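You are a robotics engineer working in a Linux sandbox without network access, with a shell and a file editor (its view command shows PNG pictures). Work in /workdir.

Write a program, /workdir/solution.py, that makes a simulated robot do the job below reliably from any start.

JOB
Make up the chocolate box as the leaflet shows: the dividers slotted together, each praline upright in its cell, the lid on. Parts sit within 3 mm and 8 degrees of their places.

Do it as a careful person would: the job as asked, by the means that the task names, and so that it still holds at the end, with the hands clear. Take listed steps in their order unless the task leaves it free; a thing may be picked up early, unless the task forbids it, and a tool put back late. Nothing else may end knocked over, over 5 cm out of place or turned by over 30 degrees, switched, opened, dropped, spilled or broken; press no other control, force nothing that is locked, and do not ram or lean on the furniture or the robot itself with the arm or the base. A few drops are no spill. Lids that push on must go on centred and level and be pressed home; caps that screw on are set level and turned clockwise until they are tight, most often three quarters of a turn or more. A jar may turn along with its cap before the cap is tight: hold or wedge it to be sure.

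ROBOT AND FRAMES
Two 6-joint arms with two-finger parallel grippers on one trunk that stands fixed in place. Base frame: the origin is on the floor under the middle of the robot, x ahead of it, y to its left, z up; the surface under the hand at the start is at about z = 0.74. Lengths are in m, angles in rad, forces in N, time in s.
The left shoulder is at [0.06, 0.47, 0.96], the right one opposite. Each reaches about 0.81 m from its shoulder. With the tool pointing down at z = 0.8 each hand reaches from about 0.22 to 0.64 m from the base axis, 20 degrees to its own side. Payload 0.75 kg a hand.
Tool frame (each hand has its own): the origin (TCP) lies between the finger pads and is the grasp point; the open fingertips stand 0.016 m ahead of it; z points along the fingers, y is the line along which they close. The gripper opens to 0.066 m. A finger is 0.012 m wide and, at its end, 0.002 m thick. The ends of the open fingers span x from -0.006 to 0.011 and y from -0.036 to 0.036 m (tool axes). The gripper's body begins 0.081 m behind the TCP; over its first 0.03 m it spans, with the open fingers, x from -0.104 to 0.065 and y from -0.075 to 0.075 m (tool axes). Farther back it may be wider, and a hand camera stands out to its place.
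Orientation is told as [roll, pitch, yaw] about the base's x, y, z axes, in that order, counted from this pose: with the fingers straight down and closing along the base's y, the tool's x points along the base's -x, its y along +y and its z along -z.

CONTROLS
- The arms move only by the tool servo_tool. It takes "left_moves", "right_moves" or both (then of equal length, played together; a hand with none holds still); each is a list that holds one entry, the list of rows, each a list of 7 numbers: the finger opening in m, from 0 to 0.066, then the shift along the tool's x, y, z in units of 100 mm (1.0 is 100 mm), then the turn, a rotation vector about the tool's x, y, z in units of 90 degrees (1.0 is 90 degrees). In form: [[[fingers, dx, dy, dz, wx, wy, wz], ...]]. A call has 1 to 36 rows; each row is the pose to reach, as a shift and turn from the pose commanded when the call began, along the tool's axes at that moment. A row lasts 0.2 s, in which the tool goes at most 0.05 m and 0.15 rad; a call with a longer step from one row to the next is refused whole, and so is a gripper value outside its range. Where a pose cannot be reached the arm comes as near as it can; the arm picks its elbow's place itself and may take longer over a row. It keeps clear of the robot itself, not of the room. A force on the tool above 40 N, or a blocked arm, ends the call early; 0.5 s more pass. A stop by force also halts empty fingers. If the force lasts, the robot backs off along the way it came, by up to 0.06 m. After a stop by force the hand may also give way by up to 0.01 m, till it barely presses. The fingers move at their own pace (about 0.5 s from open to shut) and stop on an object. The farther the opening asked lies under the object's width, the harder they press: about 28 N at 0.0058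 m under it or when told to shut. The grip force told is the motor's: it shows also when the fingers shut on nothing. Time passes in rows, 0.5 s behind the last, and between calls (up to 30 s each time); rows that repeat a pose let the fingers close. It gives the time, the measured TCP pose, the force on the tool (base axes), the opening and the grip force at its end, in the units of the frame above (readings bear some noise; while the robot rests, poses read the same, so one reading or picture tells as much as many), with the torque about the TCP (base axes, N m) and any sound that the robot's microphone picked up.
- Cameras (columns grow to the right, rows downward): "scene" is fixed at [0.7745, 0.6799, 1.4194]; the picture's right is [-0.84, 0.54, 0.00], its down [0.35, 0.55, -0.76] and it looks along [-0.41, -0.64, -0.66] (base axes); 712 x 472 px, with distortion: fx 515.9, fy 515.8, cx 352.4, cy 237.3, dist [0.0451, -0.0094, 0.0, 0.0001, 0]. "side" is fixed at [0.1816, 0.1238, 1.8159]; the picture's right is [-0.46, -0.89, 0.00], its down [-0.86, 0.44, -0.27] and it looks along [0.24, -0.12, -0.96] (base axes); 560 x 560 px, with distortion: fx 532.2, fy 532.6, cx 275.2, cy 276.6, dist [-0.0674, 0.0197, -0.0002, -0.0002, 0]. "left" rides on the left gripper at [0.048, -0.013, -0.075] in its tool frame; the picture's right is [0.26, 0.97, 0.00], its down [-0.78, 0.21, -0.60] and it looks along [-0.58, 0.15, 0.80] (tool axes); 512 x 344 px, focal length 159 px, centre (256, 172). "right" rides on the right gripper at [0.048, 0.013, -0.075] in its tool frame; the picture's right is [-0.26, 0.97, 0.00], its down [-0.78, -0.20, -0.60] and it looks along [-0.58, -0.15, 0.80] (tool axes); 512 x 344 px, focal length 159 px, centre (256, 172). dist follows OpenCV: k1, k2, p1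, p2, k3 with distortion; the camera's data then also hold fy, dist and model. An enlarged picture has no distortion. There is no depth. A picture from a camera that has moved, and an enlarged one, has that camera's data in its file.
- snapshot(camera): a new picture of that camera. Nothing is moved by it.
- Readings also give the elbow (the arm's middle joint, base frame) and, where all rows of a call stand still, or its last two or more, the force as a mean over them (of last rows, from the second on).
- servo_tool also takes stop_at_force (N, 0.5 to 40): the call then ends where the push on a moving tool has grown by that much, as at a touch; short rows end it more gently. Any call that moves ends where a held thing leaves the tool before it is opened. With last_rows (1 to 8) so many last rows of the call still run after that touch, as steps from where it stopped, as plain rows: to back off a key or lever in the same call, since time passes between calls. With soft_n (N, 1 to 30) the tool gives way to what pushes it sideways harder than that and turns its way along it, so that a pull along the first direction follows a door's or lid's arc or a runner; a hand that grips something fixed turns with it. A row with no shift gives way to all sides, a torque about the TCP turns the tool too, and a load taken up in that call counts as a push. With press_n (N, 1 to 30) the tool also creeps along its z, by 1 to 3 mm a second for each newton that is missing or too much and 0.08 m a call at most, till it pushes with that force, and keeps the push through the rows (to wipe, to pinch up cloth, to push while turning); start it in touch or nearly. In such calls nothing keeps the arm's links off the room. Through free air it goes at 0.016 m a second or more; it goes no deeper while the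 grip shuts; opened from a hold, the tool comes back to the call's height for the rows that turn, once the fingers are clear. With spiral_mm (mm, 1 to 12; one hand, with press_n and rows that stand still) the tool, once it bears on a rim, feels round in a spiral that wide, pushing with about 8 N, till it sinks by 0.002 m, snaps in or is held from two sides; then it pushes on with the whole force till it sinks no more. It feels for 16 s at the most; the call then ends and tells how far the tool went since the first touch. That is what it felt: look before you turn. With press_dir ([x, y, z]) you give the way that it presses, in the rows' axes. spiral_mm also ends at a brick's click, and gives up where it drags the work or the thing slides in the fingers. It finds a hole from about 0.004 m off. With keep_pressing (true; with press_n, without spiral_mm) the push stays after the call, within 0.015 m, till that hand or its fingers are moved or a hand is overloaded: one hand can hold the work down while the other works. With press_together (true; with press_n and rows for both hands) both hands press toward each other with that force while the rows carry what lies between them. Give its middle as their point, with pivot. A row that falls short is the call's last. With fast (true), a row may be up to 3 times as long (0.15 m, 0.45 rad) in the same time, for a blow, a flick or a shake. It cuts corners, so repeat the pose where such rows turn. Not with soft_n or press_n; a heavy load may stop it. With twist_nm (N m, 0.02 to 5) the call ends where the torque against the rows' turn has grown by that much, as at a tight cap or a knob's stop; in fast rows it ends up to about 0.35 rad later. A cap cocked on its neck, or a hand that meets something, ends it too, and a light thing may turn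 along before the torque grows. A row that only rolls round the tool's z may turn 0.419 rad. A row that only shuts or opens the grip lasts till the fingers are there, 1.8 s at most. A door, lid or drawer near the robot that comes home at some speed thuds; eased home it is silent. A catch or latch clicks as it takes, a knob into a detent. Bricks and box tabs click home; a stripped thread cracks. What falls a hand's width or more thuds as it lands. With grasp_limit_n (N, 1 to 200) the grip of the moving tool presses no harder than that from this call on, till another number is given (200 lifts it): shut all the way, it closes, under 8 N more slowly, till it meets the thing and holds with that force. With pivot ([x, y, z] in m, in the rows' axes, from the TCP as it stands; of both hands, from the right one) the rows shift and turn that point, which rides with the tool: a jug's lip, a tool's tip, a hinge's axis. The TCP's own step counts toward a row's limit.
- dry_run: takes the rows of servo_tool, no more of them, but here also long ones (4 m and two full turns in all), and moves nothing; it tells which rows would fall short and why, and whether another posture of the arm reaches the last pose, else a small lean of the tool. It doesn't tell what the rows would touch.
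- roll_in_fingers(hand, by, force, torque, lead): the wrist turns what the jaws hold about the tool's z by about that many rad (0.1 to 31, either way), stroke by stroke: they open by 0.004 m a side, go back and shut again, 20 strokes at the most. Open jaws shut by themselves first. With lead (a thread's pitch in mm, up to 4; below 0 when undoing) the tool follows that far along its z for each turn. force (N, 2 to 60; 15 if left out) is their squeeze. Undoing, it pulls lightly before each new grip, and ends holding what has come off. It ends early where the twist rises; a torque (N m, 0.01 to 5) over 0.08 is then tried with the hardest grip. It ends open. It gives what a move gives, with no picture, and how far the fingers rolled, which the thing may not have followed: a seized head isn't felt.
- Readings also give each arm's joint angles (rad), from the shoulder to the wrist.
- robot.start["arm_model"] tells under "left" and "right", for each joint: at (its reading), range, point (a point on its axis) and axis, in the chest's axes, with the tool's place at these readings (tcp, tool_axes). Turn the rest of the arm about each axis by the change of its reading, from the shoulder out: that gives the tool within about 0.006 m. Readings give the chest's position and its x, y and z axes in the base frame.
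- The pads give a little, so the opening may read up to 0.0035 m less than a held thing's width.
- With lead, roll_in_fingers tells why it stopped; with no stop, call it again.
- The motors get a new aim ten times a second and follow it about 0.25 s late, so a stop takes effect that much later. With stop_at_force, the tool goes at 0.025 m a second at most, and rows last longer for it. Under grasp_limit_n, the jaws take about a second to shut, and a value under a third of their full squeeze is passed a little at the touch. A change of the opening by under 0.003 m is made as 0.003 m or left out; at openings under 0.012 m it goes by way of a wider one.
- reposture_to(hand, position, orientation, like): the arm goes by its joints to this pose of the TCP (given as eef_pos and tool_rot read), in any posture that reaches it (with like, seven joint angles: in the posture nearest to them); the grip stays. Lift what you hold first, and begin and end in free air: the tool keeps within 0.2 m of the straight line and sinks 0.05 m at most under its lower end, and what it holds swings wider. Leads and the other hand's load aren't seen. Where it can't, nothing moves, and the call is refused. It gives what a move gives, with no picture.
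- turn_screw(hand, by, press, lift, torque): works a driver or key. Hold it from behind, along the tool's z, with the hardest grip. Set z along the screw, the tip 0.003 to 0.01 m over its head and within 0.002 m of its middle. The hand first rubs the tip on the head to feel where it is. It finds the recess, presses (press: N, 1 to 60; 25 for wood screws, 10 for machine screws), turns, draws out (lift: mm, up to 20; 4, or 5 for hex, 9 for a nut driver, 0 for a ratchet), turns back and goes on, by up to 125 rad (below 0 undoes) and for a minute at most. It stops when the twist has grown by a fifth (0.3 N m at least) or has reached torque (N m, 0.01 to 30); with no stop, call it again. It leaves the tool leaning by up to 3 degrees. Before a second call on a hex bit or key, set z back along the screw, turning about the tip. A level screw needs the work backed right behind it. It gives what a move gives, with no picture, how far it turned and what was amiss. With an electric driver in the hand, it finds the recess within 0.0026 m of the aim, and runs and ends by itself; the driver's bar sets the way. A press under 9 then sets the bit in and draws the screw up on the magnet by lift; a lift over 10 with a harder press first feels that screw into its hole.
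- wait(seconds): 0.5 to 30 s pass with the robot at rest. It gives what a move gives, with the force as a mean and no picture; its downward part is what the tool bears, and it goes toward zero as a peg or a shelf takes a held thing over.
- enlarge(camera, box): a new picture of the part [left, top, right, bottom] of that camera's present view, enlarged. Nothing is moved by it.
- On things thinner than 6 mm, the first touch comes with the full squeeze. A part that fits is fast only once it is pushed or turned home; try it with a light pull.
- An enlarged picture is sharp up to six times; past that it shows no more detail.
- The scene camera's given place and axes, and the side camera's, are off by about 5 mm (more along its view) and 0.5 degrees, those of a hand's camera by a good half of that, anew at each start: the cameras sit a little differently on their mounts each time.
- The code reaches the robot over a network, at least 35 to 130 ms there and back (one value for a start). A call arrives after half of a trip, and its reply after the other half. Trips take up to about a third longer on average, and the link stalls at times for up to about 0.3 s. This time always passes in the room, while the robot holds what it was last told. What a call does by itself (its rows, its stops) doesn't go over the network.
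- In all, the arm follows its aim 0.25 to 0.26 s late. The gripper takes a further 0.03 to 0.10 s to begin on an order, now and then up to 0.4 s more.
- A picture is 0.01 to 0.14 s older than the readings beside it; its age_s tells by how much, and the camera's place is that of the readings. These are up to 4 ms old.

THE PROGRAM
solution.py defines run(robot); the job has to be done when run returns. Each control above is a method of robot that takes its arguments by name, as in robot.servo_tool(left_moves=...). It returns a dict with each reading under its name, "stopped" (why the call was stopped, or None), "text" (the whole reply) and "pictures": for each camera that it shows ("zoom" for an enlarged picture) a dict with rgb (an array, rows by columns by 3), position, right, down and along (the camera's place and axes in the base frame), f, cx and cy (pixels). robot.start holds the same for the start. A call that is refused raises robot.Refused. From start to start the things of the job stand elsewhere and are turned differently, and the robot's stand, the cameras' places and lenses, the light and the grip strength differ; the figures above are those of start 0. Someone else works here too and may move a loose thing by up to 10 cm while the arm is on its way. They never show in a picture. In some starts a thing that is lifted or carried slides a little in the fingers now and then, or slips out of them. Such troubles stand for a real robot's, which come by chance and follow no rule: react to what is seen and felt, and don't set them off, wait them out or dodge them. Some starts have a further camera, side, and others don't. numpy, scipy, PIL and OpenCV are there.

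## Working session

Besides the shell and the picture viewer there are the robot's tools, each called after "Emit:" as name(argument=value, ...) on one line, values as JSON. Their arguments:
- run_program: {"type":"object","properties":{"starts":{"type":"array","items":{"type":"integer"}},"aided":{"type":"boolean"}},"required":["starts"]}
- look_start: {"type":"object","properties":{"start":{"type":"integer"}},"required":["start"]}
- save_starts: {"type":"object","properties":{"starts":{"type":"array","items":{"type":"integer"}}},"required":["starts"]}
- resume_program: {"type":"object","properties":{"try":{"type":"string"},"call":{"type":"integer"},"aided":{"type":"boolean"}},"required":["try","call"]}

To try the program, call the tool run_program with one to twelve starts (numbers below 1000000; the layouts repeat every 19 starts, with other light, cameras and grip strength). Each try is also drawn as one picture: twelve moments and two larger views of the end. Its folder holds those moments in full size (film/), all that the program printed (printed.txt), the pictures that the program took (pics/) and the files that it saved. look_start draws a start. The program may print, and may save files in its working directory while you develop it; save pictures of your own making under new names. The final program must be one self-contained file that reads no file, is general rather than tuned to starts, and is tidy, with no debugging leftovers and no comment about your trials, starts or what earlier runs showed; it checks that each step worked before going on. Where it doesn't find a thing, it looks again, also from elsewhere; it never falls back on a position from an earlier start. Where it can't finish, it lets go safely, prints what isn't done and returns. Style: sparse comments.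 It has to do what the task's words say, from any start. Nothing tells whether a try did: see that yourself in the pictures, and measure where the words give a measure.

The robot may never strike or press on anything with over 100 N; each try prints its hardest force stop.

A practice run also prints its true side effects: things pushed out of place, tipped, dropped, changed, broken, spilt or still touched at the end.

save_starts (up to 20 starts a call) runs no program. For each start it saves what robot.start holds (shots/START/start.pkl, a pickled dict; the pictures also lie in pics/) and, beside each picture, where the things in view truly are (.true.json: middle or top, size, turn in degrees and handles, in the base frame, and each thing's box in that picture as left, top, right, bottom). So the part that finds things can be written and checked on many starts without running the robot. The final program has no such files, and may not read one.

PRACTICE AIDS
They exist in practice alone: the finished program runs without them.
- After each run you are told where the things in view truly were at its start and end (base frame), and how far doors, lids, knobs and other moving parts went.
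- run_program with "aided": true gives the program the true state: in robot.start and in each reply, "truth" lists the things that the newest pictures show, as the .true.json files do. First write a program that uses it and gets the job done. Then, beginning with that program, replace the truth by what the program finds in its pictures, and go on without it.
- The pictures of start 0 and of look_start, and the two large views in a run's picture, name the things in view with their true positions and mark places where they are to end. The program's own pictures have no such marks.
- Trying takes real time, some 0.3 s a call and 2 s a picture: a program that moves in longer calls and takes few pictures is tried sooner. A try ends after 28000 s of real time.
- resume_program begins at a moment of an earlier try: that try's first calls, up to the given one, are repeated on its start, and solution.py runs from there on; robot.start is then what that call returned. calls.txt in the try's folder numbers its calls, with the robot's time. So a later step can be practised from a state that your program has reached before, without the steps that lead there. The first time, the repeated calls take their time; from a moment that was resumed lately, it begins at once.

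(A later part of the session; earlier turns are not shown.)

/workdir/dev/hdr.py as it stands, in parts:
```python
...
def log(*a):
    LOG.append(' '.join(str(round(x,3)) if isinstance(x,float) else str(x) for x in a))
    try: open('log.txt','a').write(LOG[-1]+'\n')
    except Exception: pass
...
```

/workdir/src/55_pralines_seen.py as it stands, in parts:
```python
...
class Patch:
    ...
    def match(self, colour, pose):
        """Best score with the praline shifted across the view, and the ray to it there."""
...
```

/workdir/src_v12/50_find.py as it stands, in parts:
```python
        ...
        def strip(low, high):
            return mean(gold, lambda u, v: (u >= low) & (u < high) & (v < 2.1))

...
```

Emit:
run_program(starts=[206,207,208,209,211,213,214,205], aided=true)

```text
start 206: the program ran to its end; ended at 1075 s after 753 calls; force stops 0; side effects: none; picture: runs/048_start206/film.png
truly, at the start (base frame, m): chocolate box middle [0.522, 0.086, 0.755], turned 147.0 degrees; long divider middle [0.551, 0.313, 0.756], turned -99.0 degrees; short divider middle [0.494, 0.403, 0.756], turned -99.0 degrees; short divider middle [0.475, 0.285, 0.756], turned -99.0 degrees; short divider middle [0.409, 0.285, 0.756], turned -99.0 degrees; red praline middle [0.496, -0.109, 0.756], turned -31.0 degrees; gold praline middle [0.403, -0.293, 0.756], turned 30.0 degrees; blue praline middle [0.426, -0.34, 0.757], turned -130.0 degrees; white praline middle [0.308, -0.102, 0.756], turned -29.0 degrees; blue praline middle [0.448, -0.207, 0.757], turned 30.0 degrees; white praline middle [0.52, -0.225, 0.756], turned -176.0 degrees; gold praline middle [0.528, -0.271, 0.756], turned 79.0 degrees; red praline middle [0.574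, -0.297, 0.756], turned 78.0 degrees; chocolate box lid middle [0.382, 0.475, 0.765], turned -135.0 degrees; chocolate box parts board middle [0.455, -0.225, 0.743], turned -87.0 degrees; chocolate box leaflet middle [0.742, 0.03, 0.873], turned -93.0 degrees
truly, at the end (base frame, m): chocolate box middle [0.307, 0.034, 0.755], turned 89.0 degrees; long divider middle [0.307, 0.034, 0.753], turned -90.0 degrees; short divider middle [0.307, 0.034, 0.753], turned 0.0 degrees; short divider middle [0.307, -0.006, 0.753], turned -177.0 degrees; short divider middle [0.308, 0.074, 0.753], turned 180.0 degrees; red praline middle [0.496, -0.109, 0.756], turned -31.0 degrees; gold praline middle [0.423, 0.138, 0.753], turned 119.0 degrees; blue praline middle [0.325, 0.017, 0.754], turned -101.0 degrees; white praline middle [0.308, -0.102, 0.756], turned -29.0 degrees; blue praline middle [0.287, 0.095, 0.754], turned 150.0 degrees; white praline middle [0.52, -0.225, 0.756], turned -176.0 degrees; gold praline middle [0.288, 0.013, 0.753], turned 93.0 degrees; red praline middle [0.328, 0.094, 0.753], turned 131.0 degrees; chocolate box lid middle [0.381, 0.476, 0.765], turned -135.0 degrees; chocolate box parts board middle [0.439, 0.352, 0.746], turned -99.0 degrees; chocolate box parts board middle [0.455, -0.225, 0.743], turned -87.0 degrees
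The chocolate box is made up.

start 207: the program ran to its end; ended at 923 s after 626 calls; force stops 0; side effects: none; picture: runs/048_start207/film.png
truly, at the start (base frame, m): chocolate box middle [0.468, 0.045, 0.755], turned -76.0 degrees; long divider middle [0.515, 0.274, 0.756], turned -90.0 degrees; short divider middle [0.444, 0.354, 0.756], turned -90.0 degrees; short divider middle [0.445, 0.234, 0.756], turned -90.0 degrees; short divider middle [0.381, 0.223, 0.756], turned -90.0 degrees; red praline middle [0.391, -0.405, 0.756], turned -91.0 degrees; gold praline middle [0.355, -0.149, 0.756], turned 134.0 degrees; blue praline middle [0.391, -0.323, 0.757], turned 24.0 degrees; white praline middle [0.269, -0.178, 0.756], turned -49.0 degrees; blue praline middle [0.501, -0.304, 0.757], turned -111.0 degrees; white praline middle [0.466, -0.378, 0.756], turned -84.0 degrees; gold praline middle [0.522, -0.177, 0.756], turned -111.0 degrees; red praline middle [0.454, -0.214, 0.756], turned -31.0 degrees; chocolate box lid middle [0.373, 0.399, 0.765], turned 83.0 degrees; chocolate box parts board middle [0.4, 0.293, 0.746], turned -90.0 degrees; chocolate box parts board middle [0.396, -0.278, 0.743], turned -93.0 degrees
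truly, at the end (base frame, m): chocolate box middle [0.302, -0.004, 0.755], turned -67.0 degrees; long divider middle [0.302, -0.005, 0.754], turned -66.0 degrees; short divider middle [0.318, -0.041, 0.753], turned 24.0 degrees; short divider middle [0.285, 0.032, 0.754], turned 31.0 degrees; short divider middle [0.302, -0.005, 0.753], turned 25.0 degrees; red praline middle [0.4, 0.073, 0.751], turned -172.0 degrees; gold praline middle [0.355, -0.149, 0.756], turned 134.0 degrees; blue praline middle [0.391, -0.323, 0.757], turned 24.0 degrees; white praline middle [0.28, 0.012, 0.753], turned -45.0 degrees; blue praline middle [0.501, -0.304, 0.757], turned -111.0 degrees; white praline middle [0.466, -0.378, 0.756], turned -84.0 degrees; gold praline middle [0.522, -0.177, 0.756], turned -111.0 degrees; red praline middle [0.308, -0.067, 0.753], turned 8.0 degrees; chocolate box lid middle [0.369, 0.4, 0.765], turned 83.0 degrees; chocolate box parts board middle [0.396, 0.294, 0.746], turned -89.0 degrees; chocolate box parts board middle [0.396, -0.278, 0.743], turned -93.0 degrees
Stopped: a praline could not be lifted out of the box. Not done: the pralines.

start 208: the program ran to its end; ended at 1652 s after 994 calls; force stops 0; side effects: none; picture: runs/048_start208/film.png
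truly, at the start (base frame, m): chocolate box middle [0.489, 0.162, 0.755], turned 78.0 degrees; long divider middle [0.556, 0.43, 0.756], turned -89.0 degrees; short divider middle [0.485, 0.509, 0.756], turned -89.0 degrees; short divider middle [0.487, 0.389, 0.756], turned -89.0 degrees; short divider middle [0.422, 0.378, 0.756], turned -89.0 degrees; red praline middle [0.383, -0.045, 0.756], turned 37.0 degrees; gold praline middle [0.434, -0.232, 0.756], turned 74.0 degrees; blue praline middle [0.53, -0.025, 0.757], turned 117.0 degrees; white praline middle [0.469, -0.029, 0.756], turned -58.0 degrees; blue praline middle [0.322, 0.029, 0.75], turned -91.0 degrees; white praline middle [0.333, -0.275, 0.756], turned 135.0 degrees; gold praline middle [0.557, -0.154, 0.756], turned -17.0 degrees; red praline middle [0.443, 0.01, 0.75], turned 117.0 degrees; chocolate box lid middle [0.34, 0.374, 0.765], turned -101.0 degrees; chocolate box parts board middle [0.441, 0.448, 0.746], turned -89.0 degrees; chocolate box parts board middle [0.423, -0.144, 0.743], turned -91.0 degrees
truly, at the end (base frame, m): chocolate box middle [0.366, 0.082, 0.755], turned 150.0 degrees; long divider middle [0.366, 0.082, 0.753], turned -29.0 degrees; short divider middle [0.366, 0.082, 0.754], turned -119.0 degrees; short divider middle [0.4, 0.062, 0.753], turned 66.0 degrees; short divider middle [0.331, 0.101, 0.753], turned 61.0 degrees; red praline middle [0.326, 0.121, 0.753], turned 49.0 degrees; gold praline middle [0.434, -0.232, 0.756], turned 74.0 degrees; blue praline middle [0.393, 0.089, 0.754], turned -162.0 degrees; white praline middle [0.34, 0.074, 0.753], turned -43.0 degrees; blue praline middle [0.305, 0.093, 0.754], turned 128.0 degrees; white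 praline middle [0.434, 0.233, 0.752], turned -153.0 degrees; gold praline middle [0.557, -0.154, 0.756], turned -17.0 degrees; red praline middle [0.443, 0.01, 0.75], turned 117.0 degrees; chocolate box lid middle [0.342, 0.378, 0.765], turned -96.0 degrees; chocolate box parts board middle [0.442, 0.448, 0.746], turned -89.0 degrees; chocolate box parts board middle [0.423, -0.144, 0.743], turned -91.0 degrees
The chocolate box is made up.

start 209: the program ran to its end; ended at 993 s after 709 calls; force stops 0; side effects: none; picture: runs/048_start209/film.png
truly, at the start (base frame, m): chocolate box middle [0.457, 0.015, 0.755], turned -112.0 degrees; long divider middle [0.558, 0.288, 0.756], turned -102.0 degrees; short divider middle [0.506, 0.38, 0.756], turned -102.0 degrees; short divider middle [0.481, 0.263, 0.756], turned -102.0 degrees; short divider middle [0.416, 0.267, 0.756], turned -102.0 degrees; red praline middle [0.374, -0.179, 0.756], turned -118.0 degrees; gold praline middle [0.29, -0.15, 0.753], turned -178.0 degrees; blue praline middle [0.31, -0.216, 0.757], turned -153.0 degrees; white praline middle [0.507, -0.338, 0.756], turned 77.0 degrees; blue praline middle [0.583, -0.22, 0.757], turned -34.0 degrees; white praline middle [0.521, -0.279, 0.756], turned 93.0 degrees; gold praline middle [0.326, -0.328, 0.756], turned 179.0 degrees; red praline middle [0.418, -0.289, 0.756], turned 136.0 degrees; chocolate box lid middle [0.354, 0.351, 0.765], turned -102.0 degrees; chocolate box parts board middle [0.456, -0.265, 0.743], turned -77.0 degrees; chocolate box parts board middle [0.45, 0.331, 0.746], turned -102.0 degrees
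truly, at the end (base frame, m): chocolate box middle [0.302, 0.034, 0.755], turned -90.0 degrees; long divider middle [0.302, 0.034, 0.753], turned -90.0 degrees; short divider middle [0.302, 0.034, 0.754], turned -1.0 degrees; short divider middle [0.302, -0.006, 0.753], turned -179.0 degrees; short divider middle [0.301, 0.074, 0.753], turned -180.0 degrees; red praline middle [0.283, -0.026, 0.753], turned -118.0 degrees; gold praline middle [0.284, 0.013, 0.753], turned 121.0 degrees; blue praline middle [0.322, 0.013, 0.754], turned -152.0 degrees; white praline middle [0.308, 0.173, 0.75], turned 152.0 degrees; blue praline middle [0.583, -0.22, 0.757], turned -34.0 degrees; white praline middle [0.323, -0.027, 0.753], turned 123.0 degrees; gold praline middle [0.42, 0.12, 0.752], turned -41.0 degrees; red praline middle [0.367, 0.158, 0.75], turned -163.0 degrees; chocolate box lid middle [0.35, 0.352, 0.765], turned -102.0 degrees; chocolate box parts board middle [0.444, 0.332, 0.746], turned -101.0 degrees; chocolate box parts board middle [0.456, -0.265, 0.743], turned -77.0 degrees
The chocolate box is made up.

start 211: the program ran to its end; ended at 856 s after 626 calls; force stops 0; side effects: none; picture: runs/048_start211/film.png
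truly, at the start (base frame, m): chocolate box middle [0.465, 0.044, 0.755], turned -91.0 degrees; long divider middle [0.55, 0.292, 0.756], turned -90.0 degrees; short divider middle [0.48, 0.373, 0.756], turned -90.0 degrees; short divider middle [0.479, 0.253, 0.756], turned -90.0 degrees; short divider middle [0.414, 0.243, 0.756], turned -90.0 degrees; red praline middle [0.318, -0.335, 0.756], turned 123.0 degrees; gold praline middle [0.449, -0.388, 0.753], turned -113.0 degrees; blue praline middle [0.52, -0.281, 0.757], turned -40.0 degrees; white praline middle [0.332, -0.274, 0.756], turned 103.0 degrees; blue praline middle [0.396, -0.355, 0.757], turned -33.0 degrees; white praline middle [0.313, -0.232, 0.756], turned -174.0 degrees; gold praline middle [0.435, -0.196, 0.756], turned -34.0 degrees; red praline middle [0.586, -0.277, 0.756], turned 94.0 degrees; chocolate box lid middle [0.312, 0.249, 0.764], turned 93.0 degrees; chocolate box parts board middle [0.448, -0.24, 0.743], turned -90.0 degrees; chocolate box parts board middle [0.435, 0.313, 0.746], turned -90.0 degrees
truly, at the end (base frame, m): chocolate box middle [0.312, 0.033, 0.755], turned -89.0 degrees; long divider middle [0.312, 0.033, 0.754], turned -90.0 degrees; short divider middle [0.312, 0.033, 0.753], turned -180.0 degrees; short divider middle [0.312, -0.007, 0.753], turned -180.0 degrees; short divider middle [0.312, 0.073, 0.753], turned 180.0 degrees; red praline middle [0.318, -0.335, 0.756], turned 123.0 degrees; gold praline middle [0.331, 0.054, 0.753], turned -13.0 degrees; blue praline middle [0.291, 0.092, 0.754], turned 35.0 degrees; white praline middle [0.339, -0.022, 0.753], turned 122.0 degrees; blue praline middle [0.429, 0.1, 0.752], turned 31.0 degrees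; white praline middle [0.313, -0.232, 0.756], turned -174.0 degrees; gold praline middle [0.296, 0.015, 0.753], turned -18.0 degrees; red praline middle [0.586, -0.277, 0.756], turned 94.0 degrees; chocolate box lid middle [0.313, 0.249, 0.764], turned 92.0 degrees; chocolate box parts board middle [0.438, 0.313, 0.746], turned -90.0 degrees; chocolate box parts board middle [0.448, -0.24, 0.743], turned -90.0 degrees
The chocolate box is made up.

start 213: the program ran to its end; ended at 754 s after 537 calls; force stops 0; side effects: none; picture: runs/048_start213/film.png
truly, at the start (base frame, m): chocolate box middle [0.498, 0.15, 0.755], turned 138.0 degrees; long divider middle [0.539, 0.391, 0.756], turned -93.0 degrees; short divider middle [0.473, 0.474, 0.756], turned -93.0 degrees; short divider middle [0.467, 0.354, 0.756], turned -93.0 degrees; short divider middle [0.402, 0.348, 0.756], turned -93.0 degrees; red praline middle [0.33, -0.011, 0.756], turned 171.0 degrees; gold praline middle [0.404, -0.213, 0.756], turned -50.0 degrees; blue praline middle [0.594, -0.226, 0.757], turned 154.0 degrees; white praline middle [0.414, -0.277, 0.756], turned -54.0 degrees; blue praline middle [0.459, -0.21, 0.757], turned -151.0 degrees; white praline middle [0.39, -0.005, 0.756], turned 64.0 degrees; gold praline middle [0.595, -0.165, 0.756], turned 29.0 degrees; red praline middle [0.544, -0.14, 0.756], turned 108.0 degrees; chocolate box lid middle [0.363, 0.488, 0.765], turned -29.0 degrees; chocolate box parts board middle [0.459, -0.148, 0.743], turned -97.0 degrees; chocolate box parts board middle [0.425, 0.417, 0.746], turned -93.0 degrees
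truly, at the end (base frame, m): chocolate box middle [0.369, 0.099, 0.755], turned 149.0 degrees; long divider middle [0.369, 0.1, 0.753], turned -31.0 degrees; short divider middle [0.369, 0.1, 0.754], turned -125.0 degrees; short divider middle [0.335, 0.12, 0.754], turned 59.0 degrees; short divider middle [0.404, 0.079, 0.753], turned 59.0 degrees; red praline middle [0.33, -0.011, 0.756], turned 171.0 degrees; gold praline middle [0.343, 0.087, 0.753], turned -17.0 degrees; blue praline middle [0.594, -0.226, 0.757], turned 154.0 degrees; white praline middle [0.414, -0.277, 0.756], turned -54.0 degrees; blue praline middle [0.459, -0.21, 0.757], turned -151.0 degrees; white praline middle [0.39, -0.005, 0.756], turned 64.0 degrees; gold praline middle [0.595, -0.165, 0.756], turned 29.0 degrees; red praline middle [0.544, -0.14, 0.756], turned 108.0 degrees; chocolate box lid middle [0.363, 0.488, 0.765], turned -28.0 degrees; chocolate box parts board middle [0.426, 0.417, 0.746], turned -93.0 degrees; chocolate box parts board middle [0.459, -0.148, 0.743], turned -97.0 degrees
Stopped: a praline could not be lifted out of the box. Not done: the pralines.

start 214: the program ran to its end; ended at 1119 s after 735 calls; force stops 0; side effects: none; picture: runs/048_start214/film.png
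truly, at the start (base frame, m): chocolate box middle [0.491, 0.096, 0.755], turned -26.0 degrees; long divider middle [0.571, 0.342, 0.756], turned -87.0 degrees; short divider middle [0.497, 0.417, 0.756], turned -87.0 degrees; short divider middle [0.504, 0.298, 0.756], turned -87.0 degrees; short divider middle [0.44, 0.284, 0.756], turned -87.0 degrees; red praline middle [0.36, -0.317, 0.756], turned -16.0 degrees; gold praline middle [0.561, -0.235, 0.756], turned -120.0 degrees; blue praline middle [0.465, -0.129, 0.757], turned 67.0 degrees; white praline middle [0.597, -0.032, 0.75], turned 165.0 degrees; blue praline middle [0.448, -0.336, 0.757], turned 11.0 degrees; white praline middle [0.573, -0.172, 0.756], turned 21.0 degrees; gold praline middle [0.467, -0.278, 0.756], turned -116.0 degrees; red praline middle [0.3, -0.324, 0.756], turned -123.0 degrees; chocolate box lid middle [0.374, 0.418, 0.765], turned -174.0 degrees; chocolate box parts board middle [0.443, -0.208, 0.743], turned -91.0 degrees; chocolate box parts board middle [0.455, 0.355, 0.746], turned -87.0 degrees
truly, at the end (base frame, m): chocolate box middle [0.311, 0.029, 0.755], turned -90.0 degrees; long divider middle [0.31, 0.028, 0.753], turned -90.0 degrees; short divider middle [0.31, 0.029, 0.754], turned 178.0 degrees; short divider middle [0.31, -0.011, 0.754], turned -180.0 degrees; short divider middle [0.311, 0.069, 0.754], turned -180.0 degrees; red praline middle [0.36, -0.317, 0.756], turned -16.0 degrees; gold praline middle [0.33, 0.049, 0.753], turned -105.0 degrees; blue praline middle [0.291, 0.089, 0.754], turned 126.0 degrees; white praline middle [0.597, -0.032, 0.75], turned 165.0 degrees; blue praline middle [0.422, 0.14, 0.752], turned 150.0 degrees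; white praline middle [0.573, -0.172, 0.756], turned 21.0 degrees; gold praline middle [0.369, 0.261, 0.759], turned -118.0 degrees; red praline middle [0.336, 0.014, 0.753], turned -106.0 degrees; chocolate box lid middle [0.37, 0.418, 0.765], turned -174.0 degrees; chocolate box parts board middle [0.452, 0.355, 0.746], turned -87.0 degrees; chocolate box parts board middle [0.443, -0.208, 0.743], turned -91.0 degrees
Stopped: a praline could not be lifted out of the box. Not done: the pralines.

start 205: the program ran to its end; ended at 1006 s after 670 calls; force stops 0; side effects: none; picture: runs/048_start205/film.png
truly, at the start (base frame, m): chocolate box middle [0.475, 0.146, 0.755], turned -54.0 degrees; long divider middle [0.563, 0.42, 0.756], turned -90.0 degrees; short divider middle [0.493, 0.5, 0.756], turned -90.0 degrees; short divider middle [0.493, 0.38, 0.756], turned -90.0 degrees; short divider middle [0.428, 0.37, 0.756], turned -90.0 degrees; red praline middle [0.454, -0.141, 0.756], turned -175.0 degrees; gold praline middle [0.516, -0.061, 0.756], turned -81.0 degrees; blue praline middle [0.473, -0.265, 0.757], turned 0.0 degrees; white praline middle [0.429, -0.269, 0.756], turned -166.0 degrees; blue praline middle [0.345, -0.084, 0.757], turned -169.0 degrees; white praline middle [0.567, -0.066, 0.756], turned -76.0 degrees; gold praline middle [0.314, 0.015, 0.752], turned 179.0 degrees; red praline middle [0.411, 0.004, 0.754], turned -44.0 degrees; chocolate box lid middle [0.35, 0.44, 0.765], turned -90.0 degrees; chocolate box parts board middle [0.429, -0.145, 0.743], turned -91.0 degrees; chocolate box parts board middle [0.448, 0.44, 0.746], turned -90.0 degrees
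truly, at the end (base frame, m): chocolate box middle [0.344, 0.098, 0.755], turned -44.0 degrees; long divider middle [0.345, 0.098, 0.753], turned -44.0 degrees; short divider middle [0.344, 0.098, 0.753], turned -117.0 degrees; short divider middle [0.373, 0.071, 0.753], turned 46.0 degrees; short divider middle [0.315, 0.126, 0.754], turned 44.0 degrees; red praline middle [0.414, 0.227, 0.75], turned -112.0 degrees; gold praline middle [0.516, -0.061, 0.756], turned -81.0 degrees; blue praline middle [0.473, -0.265, 0.757], turned 0.0 degrees; white praline middle [0.374, 0.037, 0.753], turned -145.0 degrees; blue praline middle [0.345, -0.084, 0.757], turned -169.0 degrees; white praline middle [0.567, -0.066, 0.756], turned -76.0 degrees; gold praline middle [0.314, 0.015, 0.752], turned 179.0 degrees; red praline middle [0.314, 0.152, 0.753], turned -89.0 degrees; chocolate box lid middle [0.353, 0.441, 0.765], turned -90.0 degrees; chocolate box parts board middle [0.452, 0.44, 0.746], turned -90.0 degrees; chocolate box parts board middle [0.429, -0.145, 0.743], turned -91.0 degrees
Stopped: a praline could not be lifted out of the box. Not done: the pralines.
```

```bash
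cd /workdir; cat > dev/fl.py <<'EOF'
import sys,glob,re
for f in sorted(glob.glob(f'/workdir/runs/{sys.argv[1]}*/log.txt')):
    print('==',f.split('/')[3]); line=''
    for l in open(f):
        l=re.sub(r' +',' ',l.strip())
        if l.startswith('DROP'): print(line) if line else 0; line=''; print(l)
        elif l.startswith('STRAY'):
            if line: print(line)
            m=re.match(r"STRAY (\[.*?\]) (\[.*?\]) \('TRUE', (.*)\)$",l); F=eval(m[2]); T=[t for t in eval(m[3]) or [] if abs(t[1][0])<82 and abs(t[1][1])<42]
            line='  '+(f"c{F[0][0]} {','.join(str(int(v)) for v in F[0][1])} t{F[0][2]}" if F else 'none')+' T'+(f"{','.join(str(int(v)) for v in T[0][1])} t{T[0][2]}" if T else '-')
        elif l.startswith('FISH'):
            n=[float(x) for x in re.findall(r'-?\d+\.?\d*',l)]; line+=f" | y{n[0]:.0f} g{n[1]:.0f} at {n[3]:.0f},{n[4]:.0f},{n[5]:.1f} err {n[6]:.1f},{n[7]:.1f},{n[8]:.1f}"
        elif l.startswith('shut'): line+=' shut '+l.split()[1]
        elif l.startswith('drawn'): line+=' drawn'
        elif l.startswith('STOP'): line+=' STOP'+l[5:6]
    if line: print(line)
EOF
python3 dev/fl.py 048
```

```text
== 048_start205
DROP 0 1 [-33. -16. 14.] False
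  c1 -11,-19,14 t175 T-11,-20,13 t180 | y180 g22 at -12,-18,17.3 err 0.7,-3.8,4.9 shut 20.3
  c1 -9,-17,14 t177 T-9,-18,13 t180 | y180 g23 at -9,-17,16.7 err 0.8,-0.9,2.0 shut 23.2
DROP 1 4 [ 65. -24. 14.] False
  c4 66,-26,15 t30 T66,-25,13 t0 | y180 g18 at 67,-27,25.0 err 0.4,0.9,-0.5 drawn
  c4 67,-25,15 t35 T66,-25,13 t0 | y-135 g14 at 68,-26,25.2 err 1.9,-0.0,5.5 drawn
  c4 67,-25,15 t36 T65,-25,13 t0 | y-120 g13 at 68,-26,25.3 err 0.3,0.3,-0.4 drawn
  c4 65,-25,15 t35 T64,-25,13 t0 | y-165 g18 at 66,-25,24.8 err 0.6,0.7,0.1 drawn
  c4 66,-25,15 t36 T64,-25,13 t0 | y-165 g19 at 66,-25,24.8 err -0.3,0.9,-0.5 drawn
  c4 65,-25,15 t35 T64,-25,13 t0 | y-165 g20 at 66,-24,24.3 err 0.8,1.0,-0.4 drawn
  c4 65,-25,15 t36 T65,-25,13 t0 | y-165 g19 at 66,-25,24.9 err 0.7,0.3,-0.1 drawn
  c4 65,-24,15 t36 T64,-24,13 t0 | y180 g22 at 67,-25,23.8 err -0.3,0.8,-0.1 drawn
== 048_start206
DROP 0 3 [18. 18. 14.] True
  c3 17,19,15 t22 T16,18,14 t0 STOPr
DROP 2 2 [ 29. -28. 14.] False
  c2 28,-15,17 t83 T27,-16,16 t83 | y180 g23 at 28,-16,18.5 err 0.0,-0.0,0.3 shut 19.6
DROP 3 3 [ 63. -21. 14.] False
  c3 65,-22,14 t5 T65,-22,14 t0 | y180 g22 at 65,-21,18.5 err 0.3,0.6,0.1 shut 17.6
  c3 64,-21,16 t4 T64,-21,14 t0 | y180 g24 at 64,-21,19.4 err 0.2,0.4,-0.5 shut 0.0
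  c3 66,-18,16 t5 T66,-18,14 t0 | y180 g26 at 66,-17,18.8 err 0.3,0.1,0.7 shut 19.9 STOPl
  c3 66,-18,15 t6 T67,-18,14 t0 | y180 g26 at 67,-19,16.6 err -0.5,1.9,1.5 shut 22.7 STOPl
  c3 67,-18,14 t8 T67,-18,14 t0 | y180 g22 at 67,-18,18.1 err -0.1,0.5,0.4 shut 18.2 STOPl
  c3 66,-18,15 t3 T66,-18,14 t0 | y180 g24 at 66,-18,18.4 err -0.2,-0.4,0.7 shut 18.8 STOPl
  c3 67,-18,16 t11 T66,-18,14 t0 | y180 g26 at 66,-17,19.0 err 0.3,0.6,0.2 shut 19.3 STOPl
  c3 66,-17,16 t3 T66,-17,14 t0 | y180 g24 at 66,-17,18.1 err -0.2,-0.1,0.3 shut 21.6 STOPl
  c3 67,-17,14 t2 T66,-17,14 t0 | y180 g24 at 66,-18,16.4 err 0.4,0.8,1.8 shut 20.7 STOPl
  c3 67,-18,15 t8 T66,-18,14 t0 | y180 g26 at 67,-19,17.5 err 0.1,0.5,0.6 shut 23.8
== 048_start207
DROP 0 1 [19. 11. 14.] False
  c1 19,26,15 t129 T18,26,15 t127 | y-90 g28 at 19,26,18.1 err -1.1,1.3,0.7 shut 22.7
DROP 1 4 [-26. -13. 14.] False
  c4 -25,-14,18 t25 T-24,-14,17 t28 | y-90 g26 at -25,-13,23.0 err 0.9,0.6,1.1 drawn
  c4 -24,-13,15 t13 T-23,-13,13 t0 | y-90 g25 at -24,-13,20.1 err 0.9,-0.6,3.5 drawn
  c4 -24,-14,15 t13 T-24,-14,13 t0 | y-90 g25 at -24,-13,19.6 err 1.9,0.4,4.0 drawn
  c4 -25,-14,14 t25 T-24,-14,13 t0 | y105 g19 at -25,-14,21.9 err 1.2,0.2,2.5 drawn
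  c4 -25,-14,14 t23 T-23,-14,13 t0 | y120 g20 at -25,-14,21.6 err 0.1,-0.1,2.1 drawn
  c4 -24,-14,15 t11 T-24,-14,13 t0 | y-90 g25 at -24,-14,20.1 err 1.5,-0.6,3.6 drawn
  c4 -24,-14,14 t12 T-24,-14,13 t0 | y-90 g25 at -24,-14,19.9 err 1.8,-0.1,3.9 drawn
  c4 -24,-14,14 t13 T-24,-14,13 t0 | y-90 g25 at -24,-14,19.4 err 1.1,0.2,4.5 drawn
== 048_start208
DROP 0 4 [-19. -12. 14.] True
  c3 -16,-23,17 t176 T-17,-25,15 t131 | y120 g23 at -16,-23,20.1 err 1.3,-1.6,4.0 shut 19.4 STOPl
  c4 -14,-24,16 t169 T-14,-25,15 t131 | y180 g22 at -13,-22,20.7 err 0.4,-1.6,2.3 drawn
  c3 -16,-19,16 t174 T-16,-20,15 t130 | y180 g26 at -16,-19,17.2 err 0.2,0.4,0.8 shut 23.3 STOPl
  c4 -16,-20,15 t129 T-17,-19,15 t130 | y180 g26 at -16,-20,19.4 err 1.0,0.2,-0.3 shut 20.6 STOPl
  c4 -16,-19,15 t129 T-16,-18,15 t130 | y180 g27 at -16,-19,17.8 err -0.2,0.2,-0.6 shut 20.9 STOPl
  c4 -15,-19,15 t129 T-15,-18,15 t130 | y180 g26 at -15,-20,18.4 err 0.3,0.6,0.3 shut 20.9 STOPl
  c3 -15,-18,15 t169 T-16,-19,15 t131 | y180 g26 at -15,-19,17.8 err 0.6,-0.8,-0.0 shut 21.8 STOPl
  c4 -16,-20,15 t129 T-16,-19,15 t130 | y180 g25 at -15,-21,19.5 err 0.4,0.1,-0.6 shut 20.6 STOPl
  c3 -15,-20,16 t169 T-16,-21,15 t131 | y150 g23 at -15,-20,19.0 err 0.4,-0.4,0.7 shut 21.4 STOPl
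  c4 -21,-17,15 t130 T-21,-18,15 t131 | y90 g28 at -21,-17,17.6 err 0.5,-0.2,0.6 shut 24.2
DROP 1 3 [31. 14. 14.] False
  c3 12,16,16 t175 T10,16,14 t138 | y180 g24 at 12,17,18.7 err 0.3,-0.5,0.6 shut 22.8
DROP 2 1 [-54. 11. 14.] False
  c1 -55,14,13 t15 T-55,14,13 t0 STOPr STOPr STOPr STOPr
DROP 3 3 [ 11. -33. 14.] False
  c3 26,-24,16 t95 T26,-24,16 t94 | y90 g26 at 24,-26,20.9 err 2.4,-0.8,3.1 shut 19.4 STOPl
  c3 20,-22,16 t76 T21,-23,16 t76 | y90 g26 at 19,-22,14.6 err 4.1,-1.2,9.6 shut 18.7
  c3 20,-22,16 t82 T21,-23,16 t81 | y90 g25 at 20,-22,14.0 err 4.6,-1.1,10.4 shut 17.8
  c3 23,-22,16 t94 T24,-22,15 t94 | y90 g22 at 23,-22,18.1 err 0.3,-0.4,0.0 shut 21.4 STOPl
  c3 17,-22,17 t76 T-54,14,13 t0 | y90 g26 at 17,-22,19.9 err 3.1,-0.7,5.1 shut 16.6
  c3 18,-22,16 t76 T-54,14,13 t0 | y90 g26 at 17,-22,18.9 err -1.0,-0.1,0.4 shut 23.5 STOPl
  c3 16,-22,16 t95 T-54,14,13 t0 | y90 g24 at 17,-22,17.3 err -0.2,-0.5,0.2 shut 22.8
== 048_start209
DROP 0 2 [60. 9. 14.] False
  c2 57,15,16 t91 T57,16,16 t83 | y-90 g26 at 57,14,20.2 err -0.2,1.0,1.1 shut 19.2 STOPl
  c2 59,18,16 t91 T59,17,16 t91 | y180 g22 at 59,17,14.7 err -1.6,-0.4,0.6 shut 19.4
DROP 2 1 [-14. 17. 14.] False
  c1 -16,20,13 t5 T-17,19,13 t0 | y180 g24 at -16,20,16.1 err 0.5,0.7,0.7 shut 23.0 STOPl
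  c1 -17,19,14 t17 T-17,19,13 t0 | y180 g25 at -17,19,17.0 err -0.5,0.2,0.1 shut 22.8 STOPl
  c1 -18,19,13 t3 T-18,19,13 t0 | y180 g24 at -18,19,15.1 err 0.8,0.6,1.8 shut 24.2 STOPl
  c1 -17,19,13 t3 T-18,19,13 t0 | y180 g24 at -17,19,15.5 err 0.3,0.1,1.1 shut 23.5 STOPl
  c1 -18,19,13 t3 T-19,19,13 t0 | y180 g25 at -19,19,15.2 err 0.8,-0.2,0.4 shut 24.5
DROP 3 4 [ 7. -25. 14.] False
  c4 7,-27,36 t13 T7,-26,34 t4 | y180 g27 at 7,-27,33.7 err -0.5,0.2,-0.6 shut 24.5
== 048_start211
DROP 0 4 [56. 25. 14.] False
  c4 55,27,15 t31 T55,25,13 t0
DROP 1 2 [ 16. -16. 14.] False
  c2 18,-15,16 t3 T18,-16,13 t0
DROP 2 3 [64. 13. 14.] False
  c3 53,11,37 t5 T53,11,35 t1 | y-120 g28 at 53,11,35.1 err -0.9,1.1,0.6 shut 23.8
DROP 3 2 [71. 15. 14.] False
  c2 62,9,31 t79 T62,9,30 t78 | y-75 g25 at 62,10,29.2 err 0.1,0.1,-0.7 shut 19.7
== 048_start213
DROP 0 2 [-15. -25. 14.] False
  c2 -15,-24,13 t3 T-15,-24,13 t0 | y90 g24 at -15,-24,21.8 err 0.6,-0.2,2.4 drawn
  c2 -16,-24,13 t2 T-16,-24,13 t0 | y120 g23 at -16,-24,21.9 err 0.5,-0.6,2.0 drawn
  c2 -16,-24,13 t4 T-16,-23,13 t0 | y90 g25 at -16,-24,21.3 err 1.7,-0.4,3.2 drawn
  c2 -16,-24,13 t11 T-17,-23,13 t0 | y90 g25 at -16,-23,21.5 err 2.2,-0.1,2.9 drawn
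  c2 -16,-23,13 t2 T-15,-24,13 t0 | y120 g24 at -16,-23,21.2 err 1.8,0.2,3.0 drawn
  c2 -16,-23,14 t13 T-16,-23,13 t0 | y90 g25 at -16,-22,21.5 err 1.6,0.3,2.9 drawn
  c2 -16,-24,13 t12 T-17,-23,13 t0 | y90 g25 at -16,-23,21.5 err 1.8,-0.2,2.8 drawn
  c2 -16,-23,13 t3 T-16,-23,13 t0 | y90 g25 at -16,-23,20.8 err 1.9,-0.2,3.4 drawn
== 048_start214
DROP 0 3 [19. 18. 14.] False
  c3 18,19,15 t28 T18,17,14 t0 | y180 g24 at 18,18,14.5 err 0.8,-0.3,-0.0 shut 23.8
DROP 1 2 [-68. -33. 14.] False
  c2 -68,-27,36 t63 T-67,-27,35 t59 | y-75 g28 at -67,-28,34.1 err 0.1,0.0,0.4 shut 24.5
DROP 2 1 [14. 21. 14.] False
  c1 13,22,14 t9 T14,22,13 t0 | y180 g22 at 13,22,20.2 err 0.1,1.1,0.4 drawn
  c1 14,21,14 t22 T14,22,13 t0 | y180 g24 at 15,21,20.0 err -0.6,0.1,-0.4 drawn
  c1 14,21,14 t23 T14,22,13 t0 | y180 g24 at 15,21,19.6 err 0.5,0.9,0.6 drawn
  c1 14,21,13 t25 T13,21,13 t0 | y180 g24 at 15,21,20.0 err 0.0,0.9,0.4 drawn
  c1 13,21,14 t19 T14,21,13 t0 | y180 g24 at 14,21,19.1 err 0.1,0.1,0.4 drawn
  c1 14,21,14 t22 T13,21,13 t0 | y180 g24 at 15,21,19.7 err -0.3,-0.2,-1.2 drawn
  c1 13,21,14 t8 T13,21,13 t0 | y180 g24 at 13,21,19.0 err 0.8,0.2,-0.1 shut 0.0
  c1 14,25,14 t3 T14,25,13 t0 | y-75 g19 at 15,27,23.0 err -0.6,0.2,1.0 drawn
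```

```bash
cd /workdir && grep -v -E "trim|watch|anchor" runs/048_start208/log.txt | awk '/DROP 2/{p=1} /DROP 3/{p=0} p' | cut -c1-200 | head -60
```

```text
DROP 2 1 [-54.  11.  14.] False
STRAY [199, 201] [(1, [-55.0, 14.0, 13.0], 15, 0.88, 0.67), (1, [-55.0, 14.0, 14.0], 3, 0.71, 0.74), (1, [-55.0, 14.0, 14.0], 7, 0.7, 0.74), (1, [-54.0, 12.0, 21.0], 13, 0.44, 0.37)] ('TRUE', [('red '
  LANDED 1 204 [2.85 3.23 0.01] 0.26 11 ('TRUE', ([5.1, -6.3], 0), [17, 1, 0])
SHORTFALL ['right hand out of reach, approached as far as the arm can: row 4 (row 4: the arm would meet the other arm; short by 0.012 m and 0.0 rad)']
STOP right None [ -7.5 -14.7   6.1] 1189.6 <[310.6  17.1 906.1] [-81.7 131.3  21.2]>
SHORTFALL ['right hand out of reach, approached as far as the arm can: row 1 (row 1: the arm would meet the other arm; short by 0.003 m and 0.0 rad)']
STOP right None [ -5.4 -10.7   3.6] 1190.4 <[309.7  17.8 906.1] [-82.  131.4  20.9]>
  LANDED 1 206 [ 4.77 -5.6  -0.06] 0.8 32 ('TRUE', ([5.1, -6.3], 0), [17, 1, 0])
  LANDED 1 208 [ 4.74 -5.57 -0.04] 0.68 27 ('TRUE', ([5.1, -6.3], 0), [17, 1, 0])
SHORTFALL ['right hand out of reach, approached as far as the arm can: row 1 (row 1: the arm would meet the other arm; short by 0.035 m and 0.052 rad)']
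STOP right None [-2.5 -7.   3.5] 1192.5 <[309.6  18.1 906. ] [-82.2 131.4  20.8]>
SHORTFALL ['right hand out of reach, approached as far as the arm can: row 1 (row 1: the arm would meet the other arm; short by 0.006 m and 0.0 rad)']
STOP right None [-2.  -5.9  4.9] 1193.3 <[309.3  18.2 905.9] [-82.2 131.4  20.8]>
stand_up 142 [338.  35. -40.] [362. 210. 740.]
take 3 210 [ 0.65  0.89 -0.71] 140 0.67 0.66
  gripped 25.0 [ 3.05  0.   12.18] 3.9
examine [211, 212] [362. 210. 751.] 3 [360.89 224.08 753.96] 98 0.77 0.34
stand_up 98 [345.  30. -40.] [362. 210. 740.]
take 3 213 [ 0.75  0.89 -0.82] 93 0.75 0.79
  gripped 24.5 [ 2.63 -0.   11.43] 4.4
examine [214, 215] [362. 210. 751.] 3 [367.34 205.37 752.27] 10 0.56 0.34
PACK 3 [20.  20.  14.2] 2.1 [array([-16.,   0.]), array([-45.,   0.])]
take 3 216 [ 0.56 -0.78 -2.56] 3 0.57 0.68
  gripped 23.8 [ 1.55 -0.   16.94] 5.4
```

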